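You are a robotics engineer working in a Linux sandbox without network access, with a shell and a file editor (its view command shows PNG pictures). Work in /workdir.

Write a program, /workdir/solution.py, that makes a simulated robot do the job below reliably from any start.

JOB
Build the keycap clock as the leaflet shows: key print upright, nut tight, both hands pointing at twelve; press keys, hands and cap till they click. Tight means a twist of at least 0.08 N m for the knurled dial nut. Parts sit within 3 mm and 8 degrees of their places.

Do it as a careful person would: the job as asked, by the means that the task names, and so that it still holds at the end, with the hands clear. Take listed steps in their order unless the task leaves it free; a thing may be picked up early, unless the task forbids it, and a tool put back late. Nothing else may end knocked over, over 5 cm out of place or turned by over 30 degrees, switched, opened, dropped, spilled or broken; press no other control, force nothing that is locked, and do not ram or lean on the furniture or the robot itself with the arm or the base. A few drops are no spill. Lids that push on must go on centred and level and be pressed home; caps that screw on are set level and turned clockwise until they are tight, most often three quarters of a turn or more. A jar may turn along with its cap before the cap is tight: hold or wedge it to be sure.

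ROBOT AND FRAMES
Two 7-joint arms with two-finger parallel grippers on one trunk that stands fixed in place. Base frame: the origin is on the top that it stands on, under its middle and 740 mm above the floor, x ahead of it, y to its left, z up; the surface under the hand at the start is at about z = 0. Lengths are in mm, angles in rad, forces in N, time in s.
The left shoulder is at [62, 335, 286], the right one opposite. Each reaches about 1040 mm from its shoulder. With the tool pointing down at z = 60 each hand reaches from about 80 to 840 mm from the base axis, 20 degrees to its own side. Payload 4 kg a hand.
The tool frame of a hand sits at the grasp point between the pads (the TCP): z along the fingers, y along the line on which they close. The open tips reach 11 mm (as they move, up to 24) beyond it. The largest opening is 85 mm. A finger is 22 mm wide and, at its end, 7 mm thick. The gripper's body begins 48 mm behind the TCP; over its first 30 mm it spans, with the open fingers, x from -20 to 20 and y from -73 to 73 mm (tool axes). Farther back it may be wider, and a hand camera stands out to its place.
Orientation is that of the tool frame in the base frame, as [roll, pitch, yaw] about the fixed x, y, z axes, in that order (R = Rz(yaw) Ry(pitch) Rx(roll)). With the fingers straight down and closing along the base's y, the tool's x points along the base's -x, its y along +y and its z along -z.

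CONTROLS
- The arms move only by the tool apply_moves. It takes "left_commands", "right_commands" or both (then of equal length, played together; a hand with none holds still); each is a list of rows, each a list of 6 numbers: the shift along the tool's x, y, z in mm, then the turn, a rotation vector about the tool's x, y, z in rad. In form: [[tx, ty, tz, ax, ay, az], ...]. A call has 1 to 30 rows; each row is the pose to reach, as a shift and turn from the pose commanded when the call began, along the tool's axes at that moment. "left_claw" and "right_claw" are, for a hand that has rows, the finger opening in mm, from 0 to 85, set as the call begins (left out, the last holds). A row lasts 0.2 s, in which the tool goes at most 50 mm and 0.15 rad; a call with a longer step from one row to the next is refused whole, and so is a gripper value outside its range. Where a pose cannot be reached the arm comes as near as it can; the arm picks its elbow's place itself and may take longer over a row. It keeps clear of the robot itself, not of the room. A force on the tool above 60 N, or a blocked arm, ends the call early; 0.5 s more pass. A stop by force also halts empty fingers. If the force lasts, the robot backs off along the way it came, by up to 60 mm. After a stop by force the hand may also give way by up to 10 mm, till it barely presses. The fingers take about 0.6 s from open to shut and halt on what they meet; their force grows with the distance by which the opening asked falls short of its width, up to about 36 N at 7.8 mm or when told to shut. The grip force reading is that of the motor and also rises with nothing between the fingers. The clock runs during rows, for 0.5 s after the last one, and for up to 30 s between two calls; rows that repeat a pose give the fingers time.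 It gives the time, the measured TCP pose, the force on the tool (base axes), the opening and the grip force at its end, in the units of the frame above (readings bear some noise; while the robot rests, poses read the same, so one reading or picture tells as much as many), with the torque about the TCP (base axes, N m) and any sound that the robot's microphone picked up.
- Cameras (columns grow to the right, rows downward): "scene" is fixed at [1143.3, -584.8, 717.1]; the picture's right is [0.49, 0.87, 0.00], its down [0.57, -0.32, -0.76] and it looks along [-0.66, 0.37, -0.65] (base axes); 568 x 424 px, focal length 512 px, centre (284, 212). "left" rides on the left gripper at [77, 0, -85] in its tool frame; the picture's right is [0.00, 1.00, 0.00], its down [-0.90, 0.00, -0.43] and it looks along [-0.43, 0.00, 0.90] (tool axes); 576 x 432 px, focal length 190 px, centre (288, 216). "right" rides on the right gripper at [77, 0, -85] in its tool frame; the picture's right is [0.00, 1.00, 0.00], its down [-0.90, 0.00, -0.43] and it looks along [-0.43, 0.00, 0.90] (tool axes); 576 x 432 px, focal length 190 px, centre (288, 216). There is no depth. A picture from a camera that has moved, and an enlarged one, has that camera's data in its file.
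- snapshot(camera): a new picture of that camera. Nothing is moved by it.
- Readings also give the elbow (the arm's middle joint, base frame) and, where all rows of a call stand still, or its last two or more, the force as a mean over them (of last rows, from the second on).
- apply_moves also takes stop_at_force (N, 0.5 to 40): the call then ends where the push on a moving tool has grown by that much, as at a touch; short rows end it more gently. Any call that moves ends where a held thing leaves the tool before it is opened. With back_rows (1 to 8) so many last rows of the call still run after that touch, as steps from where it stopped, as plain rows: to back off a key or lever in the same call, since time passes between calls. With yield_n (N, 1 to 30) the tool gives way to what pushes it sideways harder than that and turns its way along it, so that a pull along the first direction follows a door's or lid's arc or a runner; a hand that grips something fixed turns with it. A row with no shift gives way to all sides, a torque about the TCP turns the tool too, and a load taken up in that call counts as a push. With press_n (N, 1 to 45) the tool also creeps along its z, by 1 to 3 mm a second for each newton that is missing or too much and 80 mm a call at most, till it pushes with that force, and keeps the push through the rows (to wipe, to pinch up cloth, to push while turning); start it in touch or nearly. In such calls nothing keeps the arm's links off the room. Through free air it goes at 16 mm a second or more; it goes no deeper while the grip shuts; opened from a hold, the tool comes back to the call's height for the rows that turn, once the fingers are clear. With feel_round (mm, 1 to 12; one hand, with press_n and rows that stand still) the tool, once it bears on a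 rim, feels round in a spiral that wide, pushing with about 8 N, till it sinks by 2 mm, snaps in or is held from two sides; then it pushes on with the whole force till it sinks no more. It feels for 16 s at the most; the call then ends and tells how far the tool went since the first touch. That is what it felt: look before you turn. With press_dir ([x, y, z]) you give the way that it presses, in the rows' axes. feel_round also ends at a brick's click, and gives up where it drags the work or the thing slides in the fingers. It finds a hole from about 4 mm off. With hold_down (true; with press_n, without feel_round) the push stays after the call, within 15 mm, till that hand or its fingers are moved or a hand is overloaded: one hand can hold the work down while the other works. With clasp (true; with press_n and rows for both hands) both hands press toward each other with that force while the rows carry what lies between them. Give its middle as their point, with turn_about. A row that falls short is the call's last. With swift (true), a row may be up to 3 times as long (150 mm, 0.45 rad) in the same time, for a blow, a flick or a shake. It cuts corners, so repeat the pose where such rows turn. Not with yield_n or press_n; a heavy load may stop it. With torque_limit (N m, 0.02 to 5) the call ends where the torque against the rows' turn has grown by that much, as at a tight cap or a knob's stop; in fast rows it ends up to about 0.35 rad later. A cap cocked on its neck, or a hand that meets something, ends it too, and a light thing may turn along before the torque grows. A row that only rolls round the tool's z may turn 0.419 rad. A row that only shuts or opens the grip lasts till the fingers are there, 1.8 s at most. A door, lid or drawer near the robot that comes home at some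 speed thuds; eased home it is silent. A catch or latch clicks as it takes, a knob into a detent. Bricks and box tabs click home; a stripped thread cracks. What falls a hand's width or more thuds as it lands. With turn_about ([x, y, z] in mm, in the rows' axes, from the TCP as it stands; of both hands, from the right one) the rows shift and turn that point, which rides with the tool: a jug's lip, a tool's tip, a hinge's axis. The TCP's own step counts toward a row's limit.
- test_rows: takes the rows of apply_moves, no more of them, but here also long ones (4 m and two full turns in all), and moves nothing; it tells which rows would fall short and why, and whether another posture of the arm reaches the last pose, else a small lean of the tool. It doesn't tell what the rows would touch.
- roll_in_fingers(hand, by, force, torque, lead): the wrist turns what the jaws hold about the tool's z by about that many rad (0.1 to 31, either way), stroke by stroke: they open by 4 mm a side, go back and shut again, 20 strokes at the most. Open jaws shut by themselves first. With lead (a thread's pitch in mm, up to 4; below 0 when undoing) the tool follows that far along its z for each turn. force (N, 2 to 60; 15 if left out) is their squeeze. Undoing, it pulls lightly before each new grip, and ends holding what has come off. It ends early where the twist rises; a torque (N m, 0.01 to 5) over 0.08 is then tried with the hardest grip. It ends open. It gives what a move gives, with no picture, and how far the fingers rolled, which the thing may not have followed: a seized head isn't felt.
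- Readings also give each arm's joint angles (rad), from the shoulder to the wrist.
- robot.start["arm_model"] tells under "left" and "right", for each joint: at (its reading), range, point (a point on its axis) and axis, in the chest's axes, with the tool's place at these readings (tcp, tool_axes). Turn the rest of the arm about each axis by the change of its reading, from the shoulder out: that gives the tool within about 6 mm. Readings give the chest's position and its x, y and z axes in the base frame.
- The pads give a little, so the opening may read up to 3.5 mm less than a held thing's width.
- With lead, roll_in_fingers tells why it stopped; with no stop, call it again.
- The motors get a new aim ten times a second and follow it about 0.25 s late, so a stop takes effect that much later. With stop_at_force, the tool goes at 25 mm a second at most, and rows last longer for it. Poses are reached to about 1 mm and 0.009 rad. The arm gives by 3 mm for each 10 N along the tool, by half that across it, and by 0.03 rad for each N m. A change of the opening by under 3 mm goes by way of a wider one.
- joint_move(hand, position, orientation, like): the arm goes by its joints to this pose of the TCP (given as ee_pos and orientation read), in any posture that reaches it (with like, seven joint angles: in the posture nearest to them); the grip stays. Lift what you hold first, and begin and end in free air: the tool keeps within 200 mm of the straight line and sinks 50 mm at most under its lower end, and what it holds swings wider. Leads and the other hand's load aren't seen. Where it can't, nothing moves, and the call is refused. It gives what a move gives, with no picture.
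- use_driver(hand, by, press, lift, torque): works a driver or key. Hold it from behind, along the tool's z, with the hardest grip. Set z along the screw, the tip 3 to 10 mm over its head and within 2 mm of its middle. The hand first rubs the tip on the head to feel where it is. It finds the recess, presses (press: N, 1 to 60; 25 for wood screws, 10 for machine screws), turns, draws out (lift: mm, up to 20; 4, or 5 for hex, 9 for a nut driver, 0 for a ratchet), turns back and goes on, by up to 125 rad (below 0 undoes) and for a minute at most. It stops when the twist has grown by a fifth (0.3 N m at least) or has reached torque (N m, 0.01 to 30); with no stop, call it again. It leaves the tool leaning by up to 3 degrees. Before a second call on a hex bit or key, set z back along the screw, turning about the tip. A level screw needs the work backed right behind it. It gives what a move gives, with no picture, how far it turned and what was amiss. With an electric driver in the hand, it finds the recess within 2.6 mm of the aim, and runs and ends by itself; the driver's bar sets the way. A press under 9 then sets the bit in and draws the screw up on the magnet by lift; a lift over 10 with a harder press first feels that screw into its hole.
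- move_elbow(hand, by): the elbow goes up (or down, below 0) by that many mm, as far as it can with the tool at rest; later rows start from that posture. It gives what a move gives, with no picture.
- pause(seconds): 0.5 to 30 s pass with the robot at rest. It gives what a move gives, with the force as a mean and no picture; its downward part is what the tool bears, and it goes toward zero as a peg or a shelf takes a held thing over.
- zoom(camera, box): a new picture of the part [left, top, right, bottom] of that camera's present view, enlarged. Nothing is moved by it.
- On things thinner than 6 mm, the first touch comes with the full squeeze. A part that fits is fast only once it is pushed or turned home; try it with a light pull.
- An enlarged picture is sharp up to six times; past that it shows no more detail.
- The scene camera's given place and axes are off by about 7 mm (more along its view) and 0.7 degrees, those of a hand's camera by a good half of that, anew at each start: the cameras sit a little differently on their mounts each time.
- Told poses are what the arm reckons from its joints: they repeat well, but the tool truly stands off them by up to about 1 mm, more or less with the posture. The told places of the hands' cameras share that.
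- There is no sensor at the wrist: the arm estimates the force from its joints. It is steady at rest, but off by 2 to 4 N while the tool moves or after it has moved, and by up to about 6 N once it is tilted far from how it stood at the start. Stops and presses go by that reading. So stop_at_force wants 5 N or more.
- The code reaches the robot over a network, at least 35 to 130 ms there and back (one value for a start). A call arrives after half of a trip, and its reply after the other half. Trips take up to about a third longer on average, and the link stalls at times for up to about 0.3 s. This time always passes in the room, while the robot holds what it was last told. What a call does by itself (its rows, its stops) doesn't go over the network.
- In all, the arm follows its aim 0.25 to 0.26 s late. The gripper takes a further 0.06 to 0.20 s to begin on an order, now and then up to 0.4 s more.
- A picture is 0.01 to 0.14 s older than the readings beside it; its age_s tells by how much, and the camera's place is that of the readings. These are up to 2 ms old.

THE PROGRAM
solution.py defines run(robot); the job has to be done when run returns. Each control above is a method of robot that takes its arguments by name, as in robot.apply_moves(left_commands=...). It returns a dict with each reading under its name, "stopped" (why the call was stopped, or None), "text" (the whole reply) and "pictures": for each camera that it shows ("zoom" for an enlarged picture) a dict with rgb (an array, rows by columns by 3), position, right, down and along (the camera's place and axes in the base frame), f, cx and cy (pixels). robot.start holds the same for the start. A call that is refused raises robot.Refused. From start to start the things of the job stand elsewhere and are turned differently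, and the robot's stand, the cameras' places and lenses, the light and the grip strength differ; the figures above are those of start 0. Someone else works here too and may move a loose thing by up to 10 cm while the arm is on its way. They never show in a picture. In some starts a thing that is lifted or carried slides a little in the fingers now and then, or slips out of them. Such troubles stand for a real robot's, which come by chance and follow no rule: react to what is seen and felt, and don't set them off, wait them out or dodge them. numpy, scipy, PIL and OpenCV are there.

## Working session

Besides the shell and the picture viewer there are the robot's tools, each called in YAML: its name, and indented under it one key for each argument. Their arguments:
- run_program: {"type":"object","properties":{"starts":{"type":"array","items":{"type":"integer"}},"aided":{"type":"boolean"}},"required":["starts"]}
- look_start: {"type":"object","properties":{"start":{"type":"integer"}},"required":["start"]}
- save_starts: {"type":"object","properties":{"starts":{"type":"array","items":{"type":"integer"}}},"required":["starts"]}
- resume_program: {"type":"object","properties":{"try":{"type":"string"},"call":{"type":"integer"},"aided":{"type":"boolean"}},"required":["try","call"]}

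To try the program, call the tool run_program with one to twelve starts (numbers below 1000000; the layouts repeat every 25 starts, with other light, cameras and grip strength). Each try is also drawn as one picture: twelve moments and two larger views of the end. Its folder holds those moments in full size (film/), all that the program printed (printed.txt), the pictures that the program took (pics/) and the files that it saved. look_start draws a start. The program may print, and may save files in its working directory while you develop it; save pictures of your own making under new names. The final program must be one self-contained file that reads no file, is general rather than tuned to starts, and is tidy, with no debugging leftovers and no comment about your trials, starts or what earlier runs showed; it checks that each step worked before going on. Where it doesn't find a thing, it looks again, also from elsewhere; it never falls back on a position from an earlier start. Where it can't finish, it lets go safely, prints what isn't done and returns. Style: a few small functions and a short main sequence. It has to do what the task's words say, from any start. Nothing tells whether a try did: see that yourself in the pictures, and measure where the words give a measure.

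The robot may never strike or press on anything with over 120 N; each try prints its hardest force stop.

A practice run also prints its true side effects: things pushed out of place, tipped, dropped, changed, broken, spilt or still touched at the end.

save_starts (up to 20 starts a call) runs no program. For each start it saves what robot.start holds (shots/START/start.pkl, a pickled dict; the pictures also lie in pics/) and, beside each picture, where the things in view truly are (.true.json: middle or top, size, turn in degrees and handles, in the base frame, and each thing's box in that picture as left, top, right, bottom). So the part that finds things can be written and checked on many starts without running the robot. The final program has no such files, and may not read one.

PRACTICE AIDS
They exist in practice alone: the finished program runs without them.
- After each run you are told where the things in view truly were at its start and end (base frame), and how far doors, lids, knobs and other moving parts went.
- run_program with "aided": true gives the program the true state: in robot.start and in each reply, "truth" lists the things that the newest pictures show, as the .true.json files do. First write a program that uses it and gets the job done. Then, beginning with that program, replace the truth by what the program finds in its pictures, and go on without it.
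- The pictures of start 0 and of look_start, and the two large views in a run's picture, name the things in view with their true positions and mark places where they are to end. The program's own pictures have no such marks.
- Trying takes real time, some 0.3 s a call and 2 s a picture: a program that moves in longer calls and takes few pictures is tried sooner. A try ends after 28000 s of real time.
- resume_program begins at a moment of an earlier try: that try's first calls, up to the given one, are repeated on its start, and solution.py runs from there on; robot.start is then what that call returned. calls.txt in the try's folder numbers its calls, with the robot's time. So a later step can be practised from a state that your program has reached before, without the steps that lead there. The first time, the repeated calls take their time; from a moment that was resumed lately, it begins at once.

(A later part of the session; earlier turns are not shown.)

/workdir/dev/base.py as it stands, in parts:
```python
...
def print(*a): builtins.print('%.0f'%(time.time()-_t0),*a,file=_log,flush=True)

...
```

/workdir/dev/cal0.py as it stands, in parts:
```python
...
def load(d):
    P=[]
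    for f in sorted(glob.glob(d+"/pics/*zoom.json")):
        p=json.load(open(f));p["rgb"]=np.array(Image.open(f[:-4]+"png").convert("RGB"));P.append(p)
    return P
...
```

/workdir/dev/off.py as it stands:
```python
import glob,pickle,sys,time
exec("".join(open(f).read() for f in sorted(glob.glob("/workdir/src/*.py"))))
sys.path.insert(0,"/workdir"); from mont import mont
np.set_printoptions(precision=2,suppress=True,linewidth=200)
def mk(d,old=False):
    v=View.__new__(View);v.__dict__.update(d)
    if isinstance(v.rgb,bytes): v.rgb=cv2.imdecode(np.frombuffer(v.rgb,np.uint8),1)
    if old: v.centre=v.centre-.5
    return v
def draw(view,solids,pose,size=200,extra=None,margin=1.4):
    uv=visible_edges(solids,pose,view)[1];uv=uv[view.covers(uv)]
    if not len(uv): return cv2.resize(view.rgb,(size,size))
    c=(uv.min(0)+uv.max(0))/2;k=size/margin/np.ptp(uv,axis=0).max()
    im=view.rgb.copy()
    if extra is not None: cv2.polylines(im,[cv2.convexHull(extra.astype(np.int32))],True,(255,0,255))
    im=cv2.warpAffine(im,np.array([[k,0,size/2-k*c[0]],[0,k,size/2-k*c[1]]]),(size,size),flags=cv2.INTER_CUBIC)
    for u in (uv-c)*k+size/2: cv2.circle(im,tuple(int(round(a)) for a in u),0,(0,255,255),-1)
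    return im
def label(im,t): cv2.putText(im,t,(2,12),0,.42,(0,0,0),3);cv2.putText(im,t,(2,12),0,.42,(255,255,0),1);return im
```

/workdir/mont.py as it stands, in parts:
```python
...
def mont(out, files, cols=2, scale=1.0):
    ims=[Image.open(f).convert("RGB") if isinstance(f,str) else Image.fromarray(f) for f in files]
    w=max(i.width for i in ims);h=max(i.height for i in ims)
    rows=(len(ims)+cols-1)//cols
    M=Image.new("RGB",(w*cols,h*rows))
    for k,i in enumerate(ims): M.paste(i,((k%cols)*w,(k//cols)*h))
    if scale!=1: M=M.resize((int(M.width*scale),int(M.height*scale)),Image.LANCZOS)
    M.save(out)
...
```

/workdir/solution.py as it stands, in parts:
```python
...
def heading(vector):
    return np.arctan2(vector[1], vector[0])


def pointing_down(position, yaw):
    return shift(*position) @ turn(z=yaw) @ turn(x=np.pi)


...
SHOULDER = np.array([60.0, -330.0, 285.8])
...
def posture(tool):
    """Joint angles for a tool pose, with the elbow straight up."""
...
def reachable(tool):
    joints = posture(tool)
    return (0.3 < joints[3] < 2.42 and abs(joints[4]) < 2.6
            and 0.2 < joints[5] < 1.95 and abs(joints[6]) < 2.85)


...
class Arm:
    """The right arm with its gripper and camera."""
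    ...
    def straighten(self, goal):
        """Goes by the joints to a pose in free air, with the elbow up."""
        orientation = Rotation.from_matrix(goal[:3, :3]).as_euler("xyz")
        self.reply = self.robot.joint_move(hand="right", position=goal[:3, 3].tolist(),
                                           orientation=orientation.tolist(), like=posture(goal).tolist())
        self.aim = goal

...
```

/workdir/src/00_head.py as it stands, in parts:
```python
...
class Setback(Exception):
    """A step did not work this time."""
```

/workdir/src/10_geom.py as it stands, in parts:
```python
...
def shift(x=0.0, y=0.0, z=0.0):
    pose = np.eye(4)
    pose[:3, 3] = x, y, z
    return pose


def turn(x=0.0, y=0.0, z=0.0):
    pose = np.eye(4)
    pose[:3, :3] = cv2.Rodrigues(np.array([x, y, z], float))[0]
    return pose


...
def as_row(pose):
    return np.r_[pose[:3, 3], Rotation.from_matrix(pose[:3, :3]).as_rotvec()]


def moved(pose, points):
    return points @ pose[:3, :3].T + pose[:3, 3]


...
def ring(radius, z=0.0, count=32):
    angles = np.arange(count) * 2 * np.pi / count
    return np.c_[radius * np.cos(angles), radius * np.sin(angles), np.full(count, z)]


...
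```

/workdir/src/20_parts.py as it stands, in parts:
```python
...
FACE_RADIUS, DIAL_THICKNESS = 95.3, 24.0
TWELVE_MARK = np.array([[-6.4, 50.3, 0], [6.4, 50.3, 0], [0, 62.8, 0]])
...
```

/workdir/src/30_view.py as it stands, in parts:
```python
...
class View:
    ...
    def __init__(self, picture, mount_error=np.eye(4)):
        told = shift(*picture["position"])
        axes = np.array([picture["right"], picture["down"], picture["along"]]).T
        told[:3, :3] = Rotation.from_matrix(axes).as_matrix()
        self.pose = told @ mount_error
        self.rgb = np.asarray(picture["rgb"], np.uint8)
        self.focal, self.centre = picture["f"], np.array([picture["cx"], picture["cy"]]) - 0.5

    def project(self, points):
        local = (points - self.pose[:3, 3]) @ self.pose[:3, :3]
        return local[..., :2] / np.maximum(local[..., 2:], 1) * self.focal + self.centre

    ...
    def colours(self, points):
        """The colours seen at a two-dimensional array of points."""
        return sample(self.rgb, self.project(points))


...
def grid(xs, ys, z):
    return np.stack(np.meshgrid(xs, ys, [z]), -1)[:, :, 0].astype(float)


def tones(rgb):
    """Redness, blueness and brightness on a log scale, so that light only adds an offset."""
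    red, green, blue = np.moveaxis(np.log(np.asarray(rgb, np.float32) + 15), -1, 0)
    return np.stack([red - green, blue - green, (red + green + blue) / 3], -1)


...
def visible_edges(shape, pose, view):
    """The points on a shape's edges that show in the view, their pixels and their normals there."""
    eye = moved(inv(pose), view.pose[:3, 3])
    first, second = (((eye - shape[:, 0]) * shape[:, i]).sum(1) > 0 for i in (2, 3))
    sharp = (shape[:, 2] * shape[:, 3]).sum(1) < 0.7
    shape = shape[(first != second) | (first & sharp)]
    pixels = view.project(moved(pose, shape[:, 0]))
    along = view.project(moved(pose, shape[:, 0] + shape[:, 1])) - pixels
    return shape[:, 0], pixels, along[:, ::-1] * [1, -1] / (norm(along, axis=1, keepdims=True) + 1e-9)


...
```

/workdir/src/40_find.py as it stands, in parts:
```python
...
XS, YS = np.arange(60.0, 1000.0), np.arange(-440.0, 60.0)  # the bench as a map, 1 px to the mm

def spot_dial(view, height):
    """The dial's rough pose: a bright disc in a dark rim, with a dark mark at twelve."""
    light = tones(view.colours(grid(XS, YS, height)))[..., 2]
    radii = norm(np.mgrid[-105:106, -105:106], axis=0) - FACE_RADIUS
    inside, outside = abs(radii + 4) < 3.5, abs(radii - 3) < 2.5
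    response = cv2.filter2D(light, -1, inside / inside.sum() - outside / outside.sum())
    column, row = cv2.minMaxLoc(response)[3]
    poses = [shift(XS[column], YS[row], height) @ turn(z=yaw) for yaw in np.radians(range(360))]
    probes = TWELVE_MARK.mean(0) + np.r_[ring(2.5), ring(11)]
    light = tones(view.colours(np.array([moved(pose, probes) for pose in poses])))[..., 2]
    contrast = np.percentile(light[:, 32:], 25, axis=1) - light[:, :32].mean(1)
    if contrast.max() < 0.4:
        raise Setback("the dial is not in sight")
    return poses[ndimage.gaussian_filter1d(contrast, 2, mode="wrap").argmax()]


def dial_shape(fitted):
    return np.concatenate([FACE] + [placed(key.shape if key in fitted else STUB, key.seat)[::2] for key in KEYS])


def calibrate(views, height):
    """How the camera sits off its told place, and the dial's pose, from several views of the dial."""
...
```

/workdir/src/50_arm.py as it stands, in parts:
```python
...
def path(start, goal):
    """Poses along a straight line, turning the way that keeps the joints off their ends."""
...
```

View /workdir/tmp/a.png

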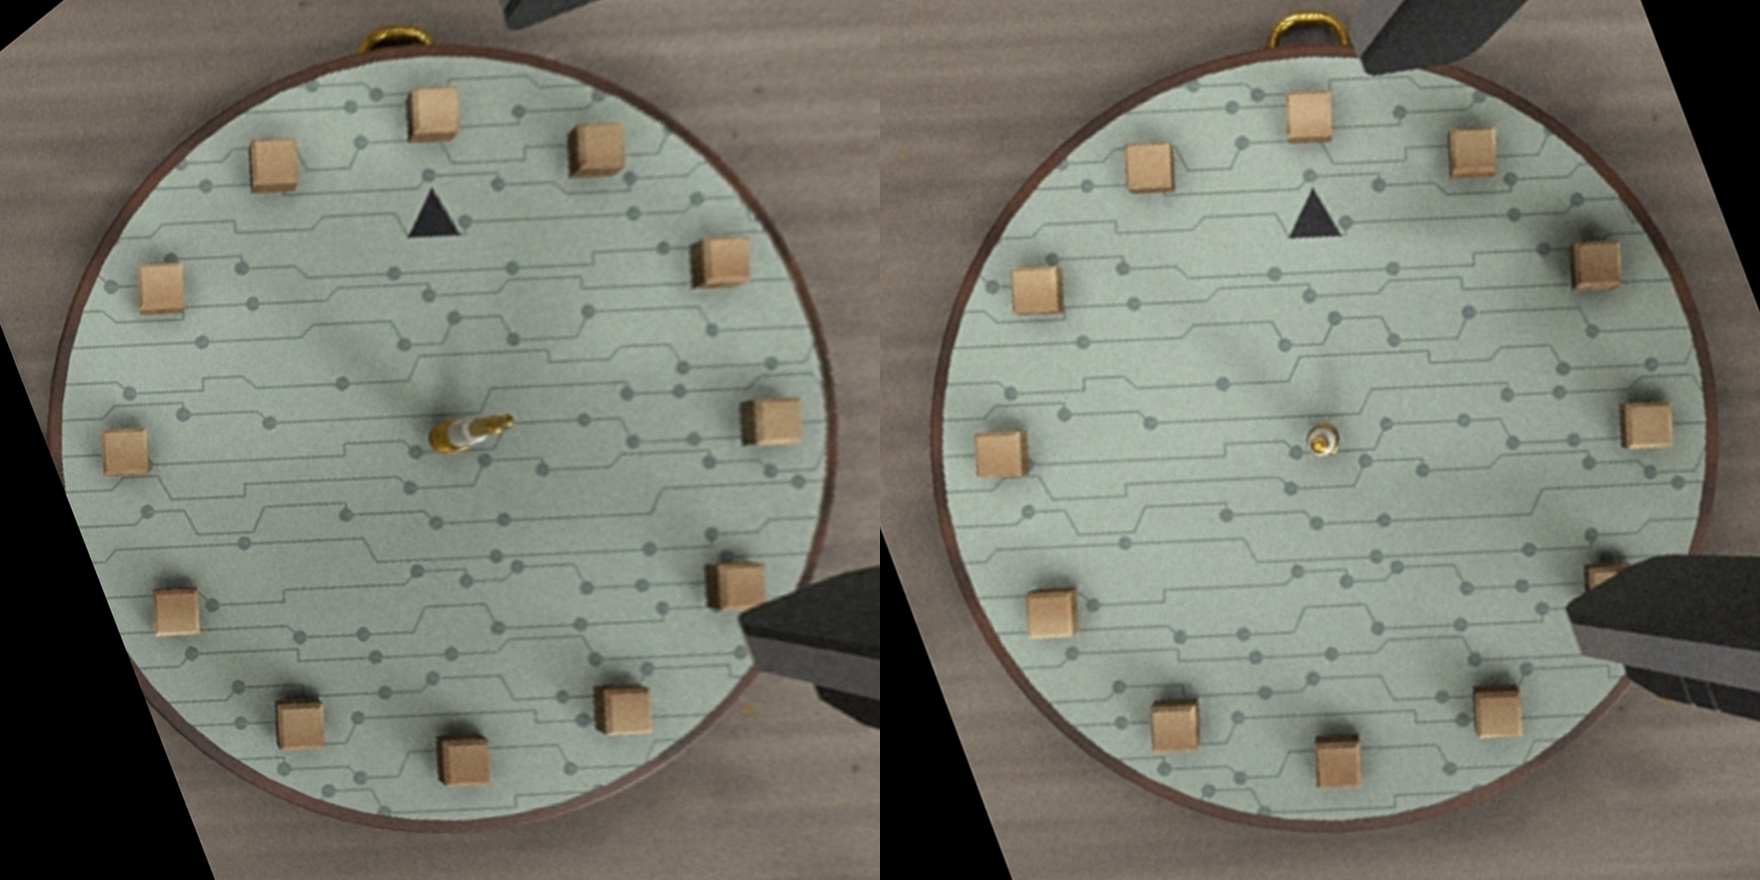

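```bash
cd /workdir && cat > tmp/v.py <<'E'
import sys,json; sys.path.insert(0,'dev')
from off import *
ims=[]
for s in (1,2,3,6,8,11):
    D=pickle.load(open(f"runs/012_start{s}/out.pkl","rb"))
    for i,d in enumerate(D[2:13]):
        view=mk(d[2]);height=30
        rgb=view.colours(grid(XS, YS, height))
        light = tones(rgb)[..., 2]
        radii = norm(np.mgrid[-105:106, -105:106], axis=0) - FACE_RADIUS
        inside, outside = abs(radii + 4) < 3.5, abs(radii - 3) < 2.5
        response = cv2.filter2D(light, -1, inside / inside.sum() - outside / outside.sum())
        column, row = cv2.minMaxLoc(response)[3]
        poses = [shift(XS[column], YS[row], height) @ turn(z=yaw) for yaw in np.radians(range(360))]
        probes = TWELVE_MARK.mean(0) + np.r_[ring(2.5), ring(11)]
        light = tones(view.colours(np.array([moved(pose, probes) for pose in poses])))[..., 2]
        contrast = np.percentile(light[:, 32:], 25, axis=1) - light[:, :32].mean(1)
        print(s,i,XS[column],YS[row],"%.2f %.2f"%(response.max(),contrast.max()),end=" | ")
        if contrast.max()<.4: ims.append(label(cv2.circle(rgb,(column,row),95,(255,0,0))[::2,::2].copy(),f"{s} {i}"))
    print()
mont("tmp/a.png",ims,3)
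E
python3 tmp/v.py
```

```text
1 0 504.0 -186.0 0.30 0.86 | 1 1 999.0 -62.0 0.20 0.00 | 1 2 463.0 -38.0 0.26 0.54 | 1 3 109.0 -64.0 0.21 0.04 | 1 4 552.0 59.0 0.30 0.79 | 1 5 356.0 -232.0 0.24 0.38 | 1 6 503.0 -188.0 0.29 0.55 | 1 7 60.0 -300.0 0.22 0.00 | 1 8 333.0 -440.0 0.41 0.00 | 1 9 492.0 -183.0 0.29 0.39 | 1 10 472.0 -440.0 0.21 0.16 | 
2 0 523.0 -154.0 0.30 0.07 | 
3 0 526.0 -144.0 0.64 0.97 | 3 1 530.0 -143.0 0.61 1.04 | 3 2 525.0 -146.0 0.53 0.95 | 3 3 524.0 -143.0 0.46 0.72 | 3 4 523.0 -150.0 0.61 1.02 | 3 5 526.0 -155.0 0.49 0.95 | 3 6 523.0 -156.0 0.43 1.10 | 3 7 530.0 -158.0 0.59 0.83 | 3 8 535.0 -154.0 0.50 0.89 | 3 9 536.0 -157.0 0.48 0.89 | 3 10 537.0 -150.0 0.60 0.97 | 
6 0 525.0 -122.0 0.33 0.75 | 6 1 643.0 59.0 0.27 0.29 | 6 2 466.0 18.0 0.27 0.33 | 6 3 528.0 -125.0 0.22 0.93 | 6 4 353.0 -331.0 0.23 0.01 | 6 5 389.0 -184.0 0.28 0.28 | 6 6 532.0 -117.0 0.22 0.09 | 6 7 60.0 -298.0 0.21 0.00 | 6 8 593.0 -256.0 0.27 0.20 | 6 9 999.0 -192.0 0.28 0.04 | 6 10 658.0 59.0 0.23 0.02 | 
8 0 523.0 -156.0 0.50 0.89 | 8 1 520.0 -156.0 0.33 0.92 | 8 2 480.0 -13.0 0.29 0.48 | 8 3 525.0 -155.0 0.47 0.80 | 8 4 526.0 -149.0 0.31 0.99 | 8 5 383.0 -204.0 0.28 0.24 | 8 6 525.0 -145.0 0.44 1.10 | 8 7 712.0 -440.0 0.29 0.03 | 8 8 573.0 -294.0 0.32 0.04 | 8 9 515.0 -146.0 0.37 0.92 | 8 10 692.0 54.0 0.31 0.01 | 
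11 0 527.0 -150.0 0.59 0.79 | 11 1 489.0 -199.0 0.33 1.04 | 11 2 478.0 -216.0 0.45 0.91 | 11 3 476.0 -216.0 0.28 0.77 | 11 4 475.0 -213.0 0.35 1.04 | 11 5 474.0 -213.0 0.29 0.95 | 11 6 476.0 -213.0 0.39 0.96 | 11 7 475.0 -213.0 0.40 0.94 | 11 8 472.0 -214.0 0.42 0.96 | 11 9 475.0 -215.0 0.47 0.77 | 11 10 672.0 59.0 0.28 0.01 | 
```

View /workdir/tmp/a.png

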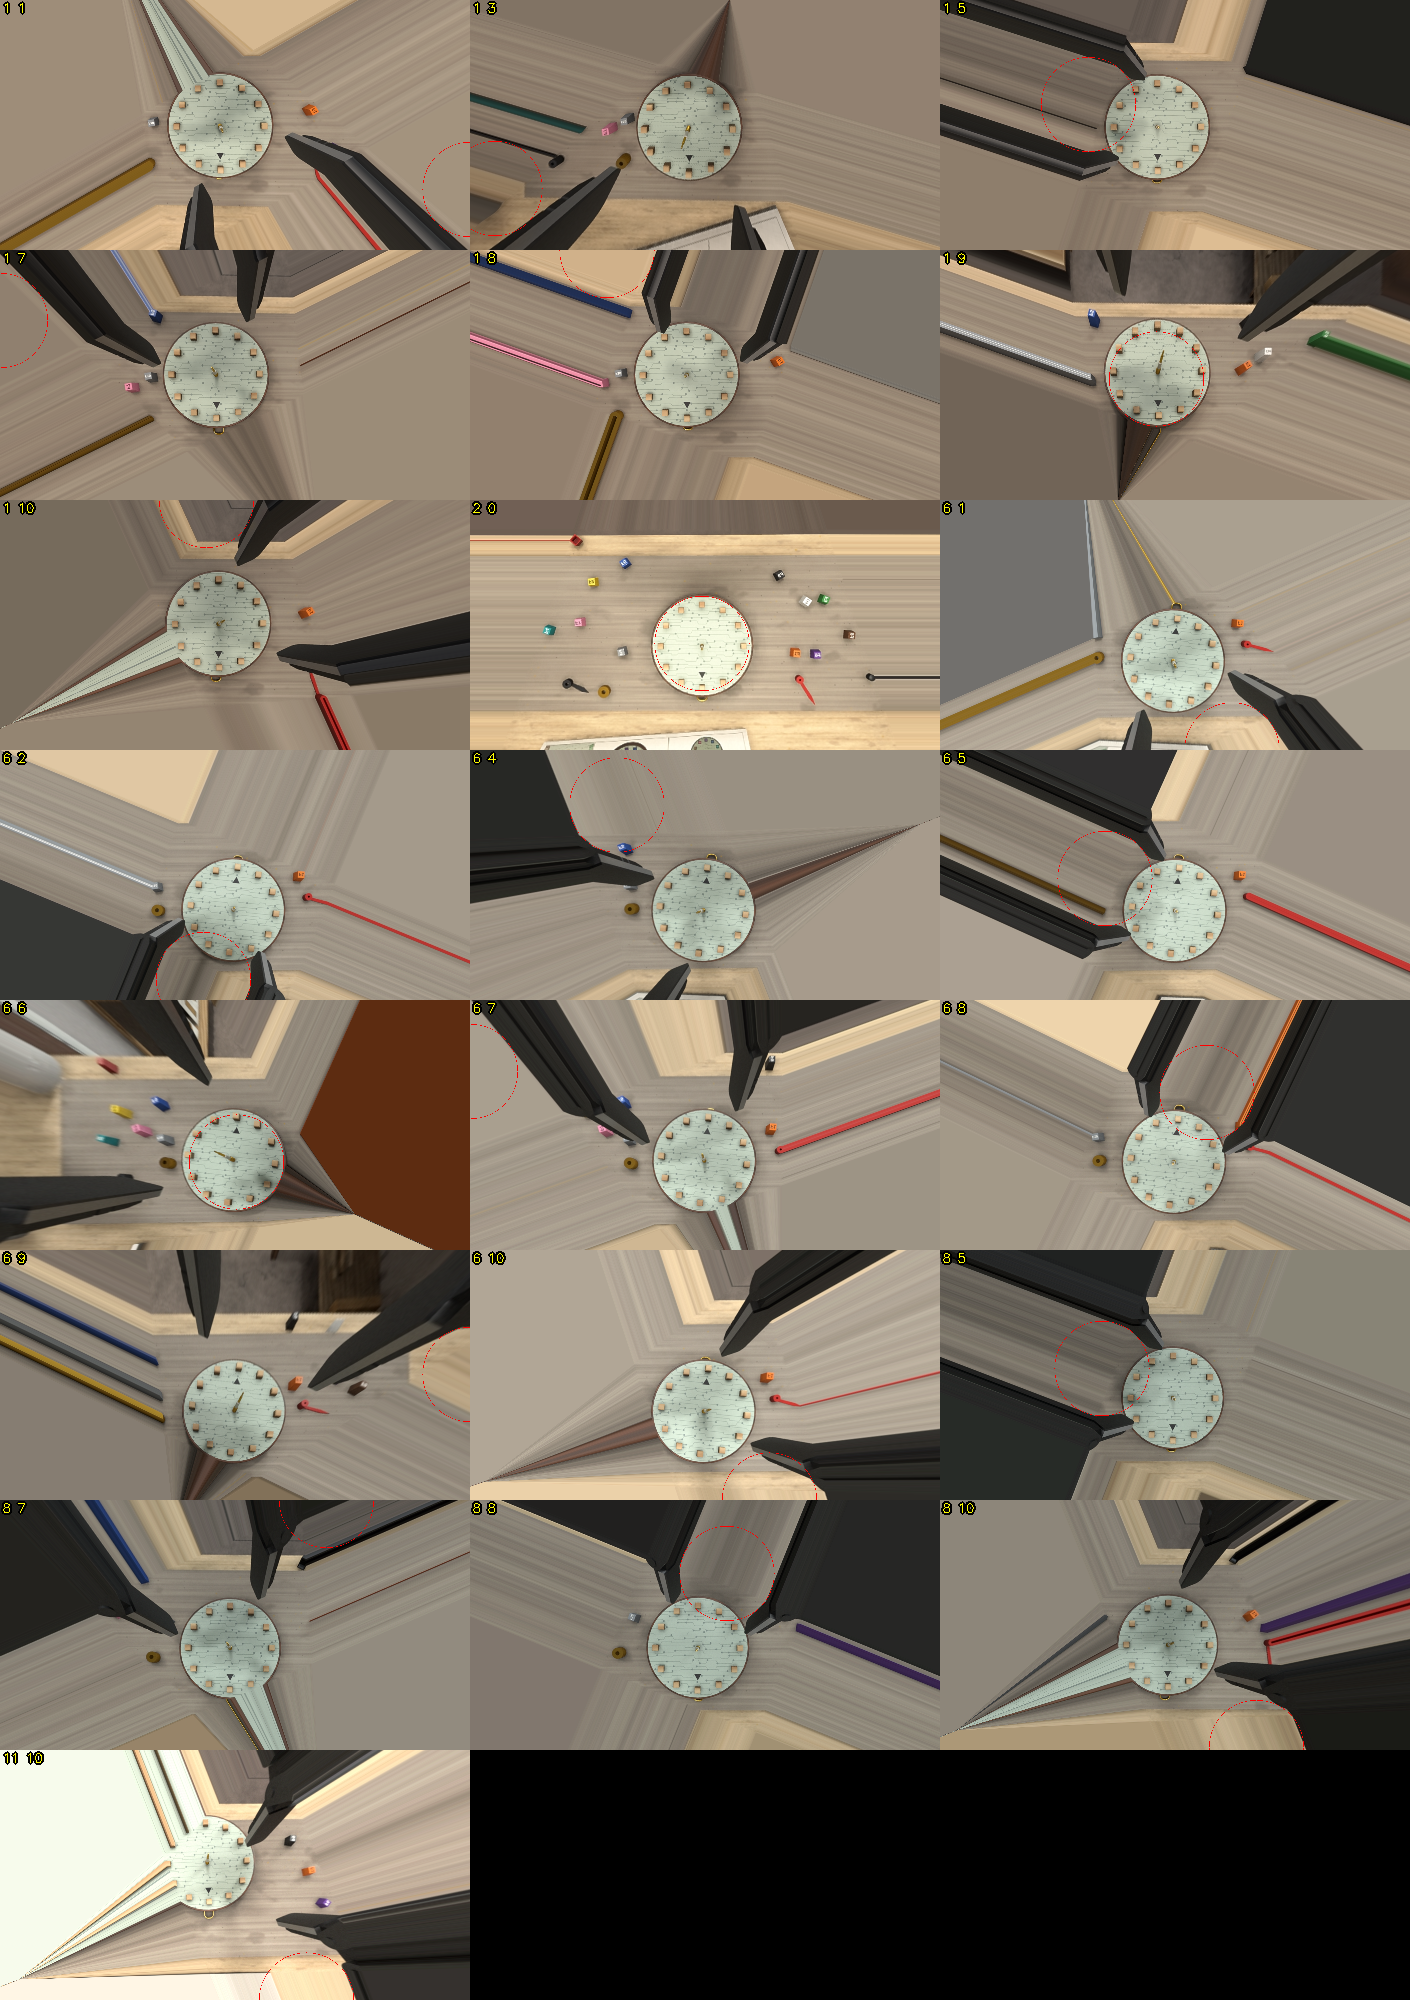

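```bash
cd /workdir && python3 - <<'E'
s=open('src/40_find.py').read()
a=s.index("def spot_dial");b=s.index("def dial_shape")
s=s[:a]+'''def spot_face(view, height):
    """The rough middle of the dial's face: a bright disc in a dark rim."""
    slopes = np.array(np.gradient(tones(view.colours(grid(XS, YS, height)))[..., 2]))
    slopes /= norm(slopes, axis=0) + 0.05
    spokes = np.mgrid[-110:111, -110:111]
    peaks = []
    for radius in FACE_RADIUS + np.arange(-9, 10, 1.5):
        on_rim = abs(norm(spokes, axis=0) - radius) < 1
        votes = sum(cv2.filter2D(slope, -1, -spoke / radius * on_rim) for slope, spoke in zip(slopes, spokes))
        peaks.append((votes.max() / on_rim.sum(), radius, cv2.minMaxLoc(votes)[3]))
    _, radius, (column, row) = max(peaks)
    return view.eye + ([XS[column], YS[row], height] - view.eye) * FACE_RADIUS / radius


def spot_dial(view, height):
    """The dial's rough pose, turned by the dark mark at twelve."""
    middle = shift(*spot_face(view, height))
    poses = [middle @ turn(z=yaw) for yaw in np.radians(range(360))]
    probes = TWELVE_MARK.mean(0) + np.r_[ring(2.5), ring(11)]
    light = tones(view.colours(np.array([moved(pose, probes) for pose in poses])))[..., 2]
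    contrast = np.percentile(light[:, 32:], 25, axis=1) - light[:, :32].mean(1)
    if contrast.max() < 0.4:
        raise Setback("the dial is not in sight")
    return poses[ndimage.gaussian_filter1d(contrast, 2, mode="wrap").argmax()]


'''+s[b:]
open('src/40_find.py','w').write(s)
s=open('src/30_view.py').read()
s=s.replace("        self.rgb = np.as","        self.eye = self.pose[:3, 3]\n        self.rgb = np.as").replace("(points - self.pose[:3, 3])","(points - self.eye)").replace("view.pose[:3, 3]","view.eye")
open('src/30_view.py','w').write(s)
s=open('dev/off.py').read()
s=s.replace("def mk(d,old=False):","def mk(d,old=False,m=np.eye(4)):").replace("    if old:","    v.pose=v.pose@m;v.eye=v.pose[:3,3]\n    if old:")
open('dev/off.py','w').write(s)
E
cat > tmp/v.py <<'E'
import sys,json; sys.path.insert(0,'dev')
from off import *
np.set_printoptions(precision=4)
ims=[];M={}
for s in (1,2,3,6,8,11):
    D=pickle.load(open(f"runs/012_start{s}/out.pkl","rb"))
    t0=time.time();print(as_row(spot_dial(mk(D[2][2]),30)),time.time()-t0)
    if s==2: continue
    V=[mk(d[2]) for d in D if d[0]=="cal"]
    for sub in ([1,2,7,8],[0,4,5,9],[1,2,4,5,7,8],range(1,9)):
        try:
            m,d=calibrate([V[i] for i in sub],33);print(s,as_row(m),as_row(d)[[0,1,2,5]]);M[s]=m,d
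        except Setback as e: print(s,sub,e)
pickle.dump(M,open("tmp/mounts.pkl","wb"))
E
python3 tmp/v.py
```

```text
[ 502.7801 -192.8001   49.5782    0.        0.        0.    ] 0.31790852546691895
1 [ 0.151  -1.3516 10.9531  0.0036  0.0131  0.0036] [ 496.0142 -189.9186   33.2603   -0.0096]
1 [-0.9652 -1.169  10.6414  0.0038  0.0195 -0.0107] [ 495.8322 -189.9708   33.492     0.0073]
1 [-0.3166 -1.3581 10.8378  0.0036  0.0158 -0.0021] [ 495.9589 -190.0181   33.3275   -0.0032]
1 [-0.3376 -1.3553 10.8346  0.0035  0.0162 -0.0025] [ 495.9795 -190.1668   33.3348   -0.0028]
[ 522.8422 -154.6172   49.5917    0.        0.        0.    ] 0.29825854301452637
[ 525.9039 -145.672    36.7314    0.        0.        0.0349] 0.30417680740356445
3 [-2.363  -5.2084 -5.8616 -0.001  -0.0019  0.0023] [ 529.8371 -150.3705   33.2441    0.0404]
3 [-2.3676 -5.1585 -5.7149 -0.0007 -0.0029  0.0036] [ 529.952  -150.5223   33.3328    0.0386]
3 [-2.3972 -5.145  -5.9011 -0.0008 -0.0022  0.0027] [ 529.8878 -150.477    33.2975    0.0399]
3 [-2.4422 -5.1782 -5.8354 -0.001  -0.0019  0.0028] [ 529.8677 -150.4827   33.2959    0.0396]
[ 524.8596 -122.0712   43.2726   -0.       -0.       -3.0369] 0.29773688316345215
6 [-0.762   1.6178  8.5897  0.0058 -0.0025  0.0057] [ 526.2329 -119.5066   32.965    -3.0488]
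6 [-1.2543  1.4848  8.3714  0.0047  0.0004  0.0018] [ 526.2013 -119.5951   33.2938   -3.0445]
6 [-1.1068  1.5038  8.4654  0.005  -0.0007  0.004 ] [ 526.219  -119.5343   33.0716   -3.0466]
6 [-1.2215  1.5001  8.4636  0.0052 -0.0003  0.0039] [ 526.2018 -119.5286   33.0867   -3.0463]
[ 522.9504 -157.4861   36.7345    0.        0.        0.    ] 0.3085312843322754
8 [ 1.8794  4.5181  5.3934 -0.0017  0.0046  0.0009] [ 519.9545 -150.379    33.0815    0.0048]
8 [ 2.3746  4.5498  5.4723 -0.0018  0.0019  0.0035] [ 520.0016 -150.4433   33.0809    0.0015]
8 [ 1.9626  4.5832  5.4158 -0.0015  0.004   0.0018] [ 519.9721 -150.3783   33.0899    0.0037]
8 [ 1.9934  4.5631  5.4471 -0.0016  0.0038  0.0018] [ 520.0006 -150.3858   33.0799    0.0038]
[ 527.     -150.       30.        0.        0.       -0.0349] 0.3068993091583252
11 [ 0.9338  1.2785 -7.5771 -0.0057  0.0037 -0.0033] [ 473.6817 -215.3474   33.2362   -0.0423]
11 [0, 4, 5, 9] the views of the dial do not agree
11 [ 0.7914  1.3468 -7.5684 -0.0058  0.0042 -0.004 ] [ 473.8028 -215.419    33.3316   -0.0416]
11 [ 0.8473  1.339  -7.5826 -0.0057  0.0041 -0.0033] [ 473.7923 -215.3609   33.3294   -0.0425]
```

```bash
cd /workdir && cat > dev/e7.py <<'E'

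import pickle,time
def run(robot):
    log=open("log.txt","w");t0=time.time()
    s=robot.start
    up=[[0,0,-25*i,0,0,0] for i in range(1,5)]
    d=250-s["left_ee_pos"][1]
    robot.apply_moves(left_commands=up+[[0,d*i/8,-100,0,0,0] for i in range(1,9)])
    arm=Arm(robot)
    arm.straighten(pointing_down([400,-175,200],-np.pi/4))
    def test(g):
        r=robot.test_rows(right_commands=[as_row(inv(arm.aim)@p).tolist() for p in path(arm.aim,g)[::-2][::-1]])
        return r
    r=test(pointing_down([142,-30,100],-.5));print({k:v for k,v in r.items() if k!="pictures"},file=log)
    r=test(pointing_down([342,-130,100],-.5));print({k:v for k,v in r.items() if k!="pictures"},file=log)
    for y in (-20,-60,-100,-160,-260,-360):
        for x in (140,180,220,280,340):
            v=np.array([x,y])-SHOULDER[:2];az=heading(v)
            for dyaw in (0,-1.57,1.57):
                for lean in np.arange(0,.8,.1):
                    g=shift(x,y,12)@turn(z=az)@turn(y=lean)@pointing_down([0,0,24],dyaw)
                    if reachable(g): break
                print(x,y,dyaw,"%.1f"%lean,np.round(posture(g),2),test(g)["text"][-200:].replace("\n"," "),file=log)
    print(time.time()-t0,file=log)
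E
cat src/*.py dev/e7.py > solution.py
```

```text
(no output)
```

run_program:
  starts: [1]
  aided: true

```text
start 1: the program ran to its end; ended at 18 s after 94 calls; force stops 0; side effects: none; picture: runs/013_start1/film.png
truly, at the start (base frame, mm): round clock dial middle [496.0, -179.0, 38.0], turned -1.0 degrees; function keycap middle [682.0, -216.0, 16.0], turned 59.0 degrees; function keycap middle [315.0, -270.0, 16.0], turned 122.0 degrees; function keycap middle [842.0, -278.0, 16.0], turned -69.0 degrees; function keycap middle [250.0, -168.0, 16.0], turned 132.0 degrees; function keycap middle [369.0, -315.0, 16.0], turned -75.0 degrees; function keycap middle [732.0, -136.0, 16.0], turned 145.0 degrees; function keycap middle [322.0, -169.0, 16.0], turned -100.0 degrees; function keycap middle [770.0, -119.0, 16.0], turned -58.0 degrees; function keycap middle [691.0, -313.0, 16.0], turned 153.0 degrees; function keycap middle [360.0, -190.0, 16.0], turned -9.0 degrees; function keycap middle [723.0, -243.0, 16.0], turned -179.0 degrees; function keycap middle [278.0, -267.0, 16.0], turned -143.0 degrees; knurled dial nut middle [350.0, -100.0, 14.0], turned 0.0 degrees; hour hand middle [187.0, -106.0, 13.0], turned 121.0 degrees; minute hand middle [708.0, -66.0, 13.0], turned 160.0 degrees
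truly, at the end (base frame, mm): round clock dial middle [496.0, -179.0, 38.0], turned -1.0 degrees; function keycap middle [682.0, -216.0, 16.0], turned 59.0 degrees; function keycap middle [315.0, -270.0, 16.0], turned 122.0 degrees; function keycap middle [842.0, -278.0, 16.0], turned -69.0 degrees; function keycap middle [250.0, -168.0, 16.0], turned 132.0 degrees; function keycap middle [369.0, -315.0, 16.0], turned -75.0 degrees; function keycap middle [732.0, -136.0, 16.0], turned 145.0 degrees; function keycap middle [322.0, -169.0, 16.0], turned -100.0 degrees; function keycap middle [770.0, -119.0, 16.0], turned -58.0 degrees; function keycap middle [691.0, -313.0, 16.0], turned 153.0 degrees; function keycap middle [360.0, -190.0, 16.0], turned -9.0 degrees; function keycap middle [723.0, -243.0, 16.0], turned -179.0 degrees; function keycap middle [278.0, -267.0, 16.0], turned -143.0 degrees; knurled dial nut middle [350.0, -100.0, 14.0], turned 0.0 degrees; hour hand middle [187.0, -106.0, 13.0], turned 121.0 degrees; minute hand middle [708.0, -66.0, 13.0], turned 160.0 degrees
```

```bash
cd /workdir && head -2 runs/013_start1/log.txt | cut -c1-1200; tail -1 runs/013_start1/log.txt; tail -n +3 runs/013_start1/log.txt | cut -d']' -f2 | sort | uniq -c | sort -rn | head -8
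```

```text
{'stopped': None, 'text': 'every row is in reach', 'every row is in reach': '', 'truth': [{'name': 'round clock dial', 'centre': [496.0, -179.0, 38.0], 'size': [200.0, 219.0, 58.0], 'yaw': -1.0, 'tilt': 0, 'foot_top_z': [9.0, 67.0]}, {'name': 'function keycap', 'centre': [682.0, -216.0, 16.0], 'size': [18.0, 18.0, 13.0], 'yaw': 59.0, 'tilt': 0, 'foot_top_z': [9.0, 22.0]}, {'name': 'function keycap', 'centre': [315.0, -270.0, 16.0], 'size': [18.0, 18.0, 13.0], 'yaw': 122.0, 'tilt': 0, 'foot_top_z': [9.0, 22.0]}, {'name': 'function keycap', 'centre': [842.0, -278.0, 16.0], 'size': [18.0, 18.0, 13.0], 'yaw': -69.0, 'tilt': 0, 'foot_top_z': [9.0, 22.0]}, {'name': 'function keycap', 'centre': [250.0, -168.0, 16.0], 'size': [18.0, 18.0, 13.0], 'yaw': 132.0, 'tilt': 0, 'foot_top_z': [9.0, 22.0]}, {'name': 'function keycap', 'centre': [369.0, -315.0, 16.0], 'size': [18.0, 18.0, 13.0], 'yaw': -75.0, 'tilt': 0, 'foot_top_z': [9.0, 22.0]}, {'name': 'function keycap', 'centre': [732.0, -136.0, 16.0], 'size': [18.0, 18.0, 13.0], 'yaw': 145.0, 'tilt': 0, 'foot_top_z': [9.0, 22.0]}, {'name': 'function keycap', 'centre': [322.0, -169.0, 16.0], 'size': [18.0, 18.0, 13.0], 'yaw': -100.0, 'tilt': 0, 
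{'stopped': None, 'text': 'every row is in reach', 'every row is in reach': '', 'truth': [{'name': 'round clock dial', 'centre': [496.0, -179.0, 38.0], 'size': [200.0, 219.0, 58.0], 'yaw': -1.0, 'tilt': 0, 'foot_top_z': [9.0, 67.0]}, {'name': 'function keycap', 'centre': [682.0, -216.0, 16.0], 'size': [18.0, 18.0, 13.0], 'yaw': 59.0, 'tilt': 0, 'foot_top_z': [9.0, 22.0]}, {'name': 'function keycap', 'centre': [315.0, -270.0, 16.0], 'size': [18.0, 18.0, 13.0], 'yaw': 122.0, 'tilt': 0, 'foot_top_z': [9.0, 22.0]}, {'name': 'function keycap', 'centre': [842.0, -278.0, 16.0], 'size': [18.0, 18.0, 13.0], 'yaw': -69.0, 'tilt': 0, 'foot_top_z': [9.0, 22.0]}, {'name': 'function keycap', 'centre': [250.0, -168.0, 16.0], 'size': [18.0, 18.0, 13.0], 'yaw': 132.0, 'tilt': 0, 'foot_top_z': [9.0, 22.0]}, {'name': 'function keycap', 'centre': [369.0, -315.0, 16.0], 'size': [18.0, 18.0, 13.0], 'yaw': -75.0, 'tilt': 0, 'foot_top_z': [9.0, 22.0]}, {'name': 'function keycap', 'centre': [732.0, -136.0, 16.0], 'size': [18.0, 18.0, 13.0], 'yaw': 145.0, 'tilt': 0, 'foot_top_z': [9.0, 22.0]}, {'name': 'function keycap', 'centre': [322.0, -169.0, 16.0], 'size': [18.0, 18.0, 13.0], 'yaw': -100.0, 'tilt': 0, 
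32.25518012046814
     73  every row is in reach
      1 32.25518012046814
      1  w 10: the arm would meet the robot's body; short by 9.0 mm and 0.052 rad; no clear posture reaches the last pose from here; it does with the tool turned by [0.087, 0.244, 0.0
      1  right hand would fall short: row 12, 13 (row 12: the arm would meet the robot's body; short by 3.0 mm and 0.733 rad; another posture of the arm reaches the last pose)
      1  right hand would fall short: row 12, 13 (row 12: the arm would meet the robot's body; short by 3.0 mm and 0.716 rad; another posture of the arm reaches the last pose)
      1  right hand would fall short: row 12, 13 (row 12: the arm would meet the robot's body; short by 3.0 mm and 0.681 rad; another posture of the arm reaches the last pose)
      1  right hand would fall short: row 12, 13 (row 12: the arm would meet the robot's body; short by 2.0 mm and 0.611 rad; another posture of the arm reaches the last pose)
      1  right hand would fall short: row 12, 13 (row 12: the arm would meet the robot's body; short by 2.0 mm and 0.593 rad; another posture of the arm reaches the last pose)
```

```bash
cd /workdir && tail -n +3 runs/013_start1/log.txt | grep -v "every row" | cut -c1-220; cat > tmp/v.py <<'E'
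import sys,json; sys.path.insert(0,'dev')
from off import *
D=pickle.load(open(f"runs/012_start1/out.pkl","rb"))
a=D[12][1];c=np.array([187,-106,13]);yaw=heading(c-SHOULDER)-np.pi/2
p=(pointing_down([*c[:2],100],yaw)@shift(-80,-50))[:2,3];p[1]=-30
for q in path(a,pointing_down([*p,100],yaw))[::3]: print(q[:3,3],posture(q))
E
python3 tmp/v.py; ls runs/012_start1/film
```

```text
140 -20 1.57 0.0 [1.32 0.55 0.   2.27 0.   0.32 1.57] right hand would fall short: row 12, 13 (row 12: the arm would meet the robot's body; short by 3.0 mm and 0.716 rad; another posture of the arm reaches the last pose)
180 -20 1.57 0.0 [1.2  0.57 0.   2.23 0.   0.35 1.57] right hand would fall short: row 12, 13 (row 12: the arm would meet the robot's body; short by 3.0 mm and 0.733 rad; another posture of the arm reaches the last pose)
220 -20 1.57 0.0 [1.09 0.58 0.   2.18 0.   0.38 1.57] right hand would fall short: row 11, 12 (row 11: the arm would meet the robot's body; short by 3.0 mm and 0.698 rad; another posture of the arm reaches the last pose)
280 -20 1.57 0.0 [0.95 0.62 0.   2.08 0.   0.45 1.57] right hand would fall short: row 12 (row 12: the arm would meet the robot's body; short by 1.0 mm and 0.384 rad; another posture of the arm reaches the last pose)
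340 -20 1.57 0.0 [0.84 0.66 0.   1.95 0.   0.53 1.57] right hand would fall short: row 12 (row 12: joint 7 at its end (1 is at the shoulder); short by 1.0 mm and 0.436 rad; another posture of the arm reaches the last pos
140 -60 1.57 0.0 [1.28 0.52 0.   2.39 0.   0.23 1.57] right hand would fall short: row 12, 13 (row 12: the arm would meet the robot's body; short by 2.0 mm and 0.593 rad; another posture of the arm reaches the last pose)
180 -60 1.57 0.0 [1.15 0.53 0.   2.35 0.   0.27 1.57] right hand would fall short: row 12, 13 (row 12: the arm would meet the robot's body; short by 2.0 mm and 0.611 rad; another posture of the arm reaches the last pose)
220 -60 1.57 0.0 [1.04 0.55 0.   2.29 0.   0.31 1.57] right hand would fall short: row 12 (row 12: the arm would meet the robot's body; short by 1.0 mm and 0.367 rad; another posture of the arm reaches the last pose)
280 -60 1.57 0.0 [0.89 0.58 0.   2.18 0.   0.38 1.57] right hand would fall short: row 12 (row 12: joint 6, 7 at its end (1 is at the shoulder); short by 2.0 mm and 0.227 rad; another posture of the arm reaches the last 
140 -100 1.57 0.1 [1.24 0.52 0.   2.4  0.   0.32 1.57] right hand would fall short: row 12, 13 (row 12: the arm would meet the robot's body; short by 3.0 mm and 0.681 rad; another posture of the arm reaches the last pose
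180 -100 1.57 0.1 [1.09 0.53 0.   2.35 0.   0.35 1.57] right hand would fall short: row 11, 12 (row 11: the arm would meet the robot's body; short by 3.0 mm and 0.681 rad; another posture of the arm reaches the last pose
220 -100 1.57 0.0 [0.96 0.52 0.   2.39 0.   0.23 1.57] right hand would fall short: row 12 (row 12: the arm would meet the robot's body; short by 1.0 mm and 0.175 rad; another posture of the arm reaches the last pose)
280 -100 1.57 0.0 [0.81 0.55 0.   2.27 0.   0.32 1.57] right hand would fall short: row 11 (row 11: joint 6, 7 at its end (1 is at the shoulder); short by 2.0 mm and 0.122 rad; another posture of the arm reaches the last
140 -160 1.57 0.3 [1.13 0.57 0.   2.38 0.   0.49 1.57] right hand would fall short: row 12, 13 (row 12: joint 4 at its end (1 is at the shoulder); short by 16.0 mm and 3.473 rad; another posture of the arm reaches the la
180 -160 1.57 0.2 [ 0.96  0.54  0.    2.42 -0.    0.39  1.57] right hand would fall short: row 12 (row 12: joint 4, 7 at its end (1 is at the shoulder); short by 13.0 mm and 2.95 rad; another posture of the arm reaches t
140 -360 -1.57 0.7 [-0.36  0.79  0.    2.35 -0.    0.7  -1.57]  5: the arm would meet the robot's body; short by 9.0 mm and 0.035 rad; no clear posture reaches the last pose from here; it does with the tool turned by [-0
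140 -360 1.57 0.7 [-0.36  0.79  0.    2.35  0.    0.7   1.57] w 10: the arm would meet the robot's body; short by 9.0 mm and 0.052 rad; no clear posture reaches the last pose from here; it does with the tool turned by [0
32.25518012046814
[ 501.13 -185.42  134.16] [ 0.32  0.56  0.    1.7  -0.    0.89  2.29]
[ 465.22 -169.88  130.75] [0.38 0.51 0.   1.81 0.   0.83 1.92]
[ 429.32 -154.34  127.33] [0.44 0.47 0.   1.9  0.   0.78 1.54]
[ 393.41 -138.79  123.91] [0.52 0.43 0.   1.98 0.   0.73 1.15]
[ 357.51 -123.25  120.5 ] [0.61 0.4  0.   2.06 0.   0.69 0.75]
[ 321.6  -107.71  117.08] [0.7  0.38 0.   2.12 0.   0.65 0.34]
[285.69 -92.17 113.66] [ 0.81  0.36  0.    2.17  0.    0.62 -0.08]
[249.79 -76.63 110.25] [ 0.93  0.35  0.    2.21  0.    0.59 -0.51]
[213.88 -61.08 106.83] [ 1.05  0.34  0.    2.23  0.    0.56 -0.94]
[177.97 -45.54 103.42] [ 1.18  0.35  0.    2.24 -0.    0.55 -1.38]
[142.07 -30.   100.  ] [ 1.3   0.36  0.    2.24  0.    0.54 -1.82]
00_0s.png
01_16s.png
02_16s.png
03_23s.png
04_30s.png
05_37s.png
06_37s.png
07_44s.png
08_49s.png
09_56s.png
10_56s.png
11_56s.png
```

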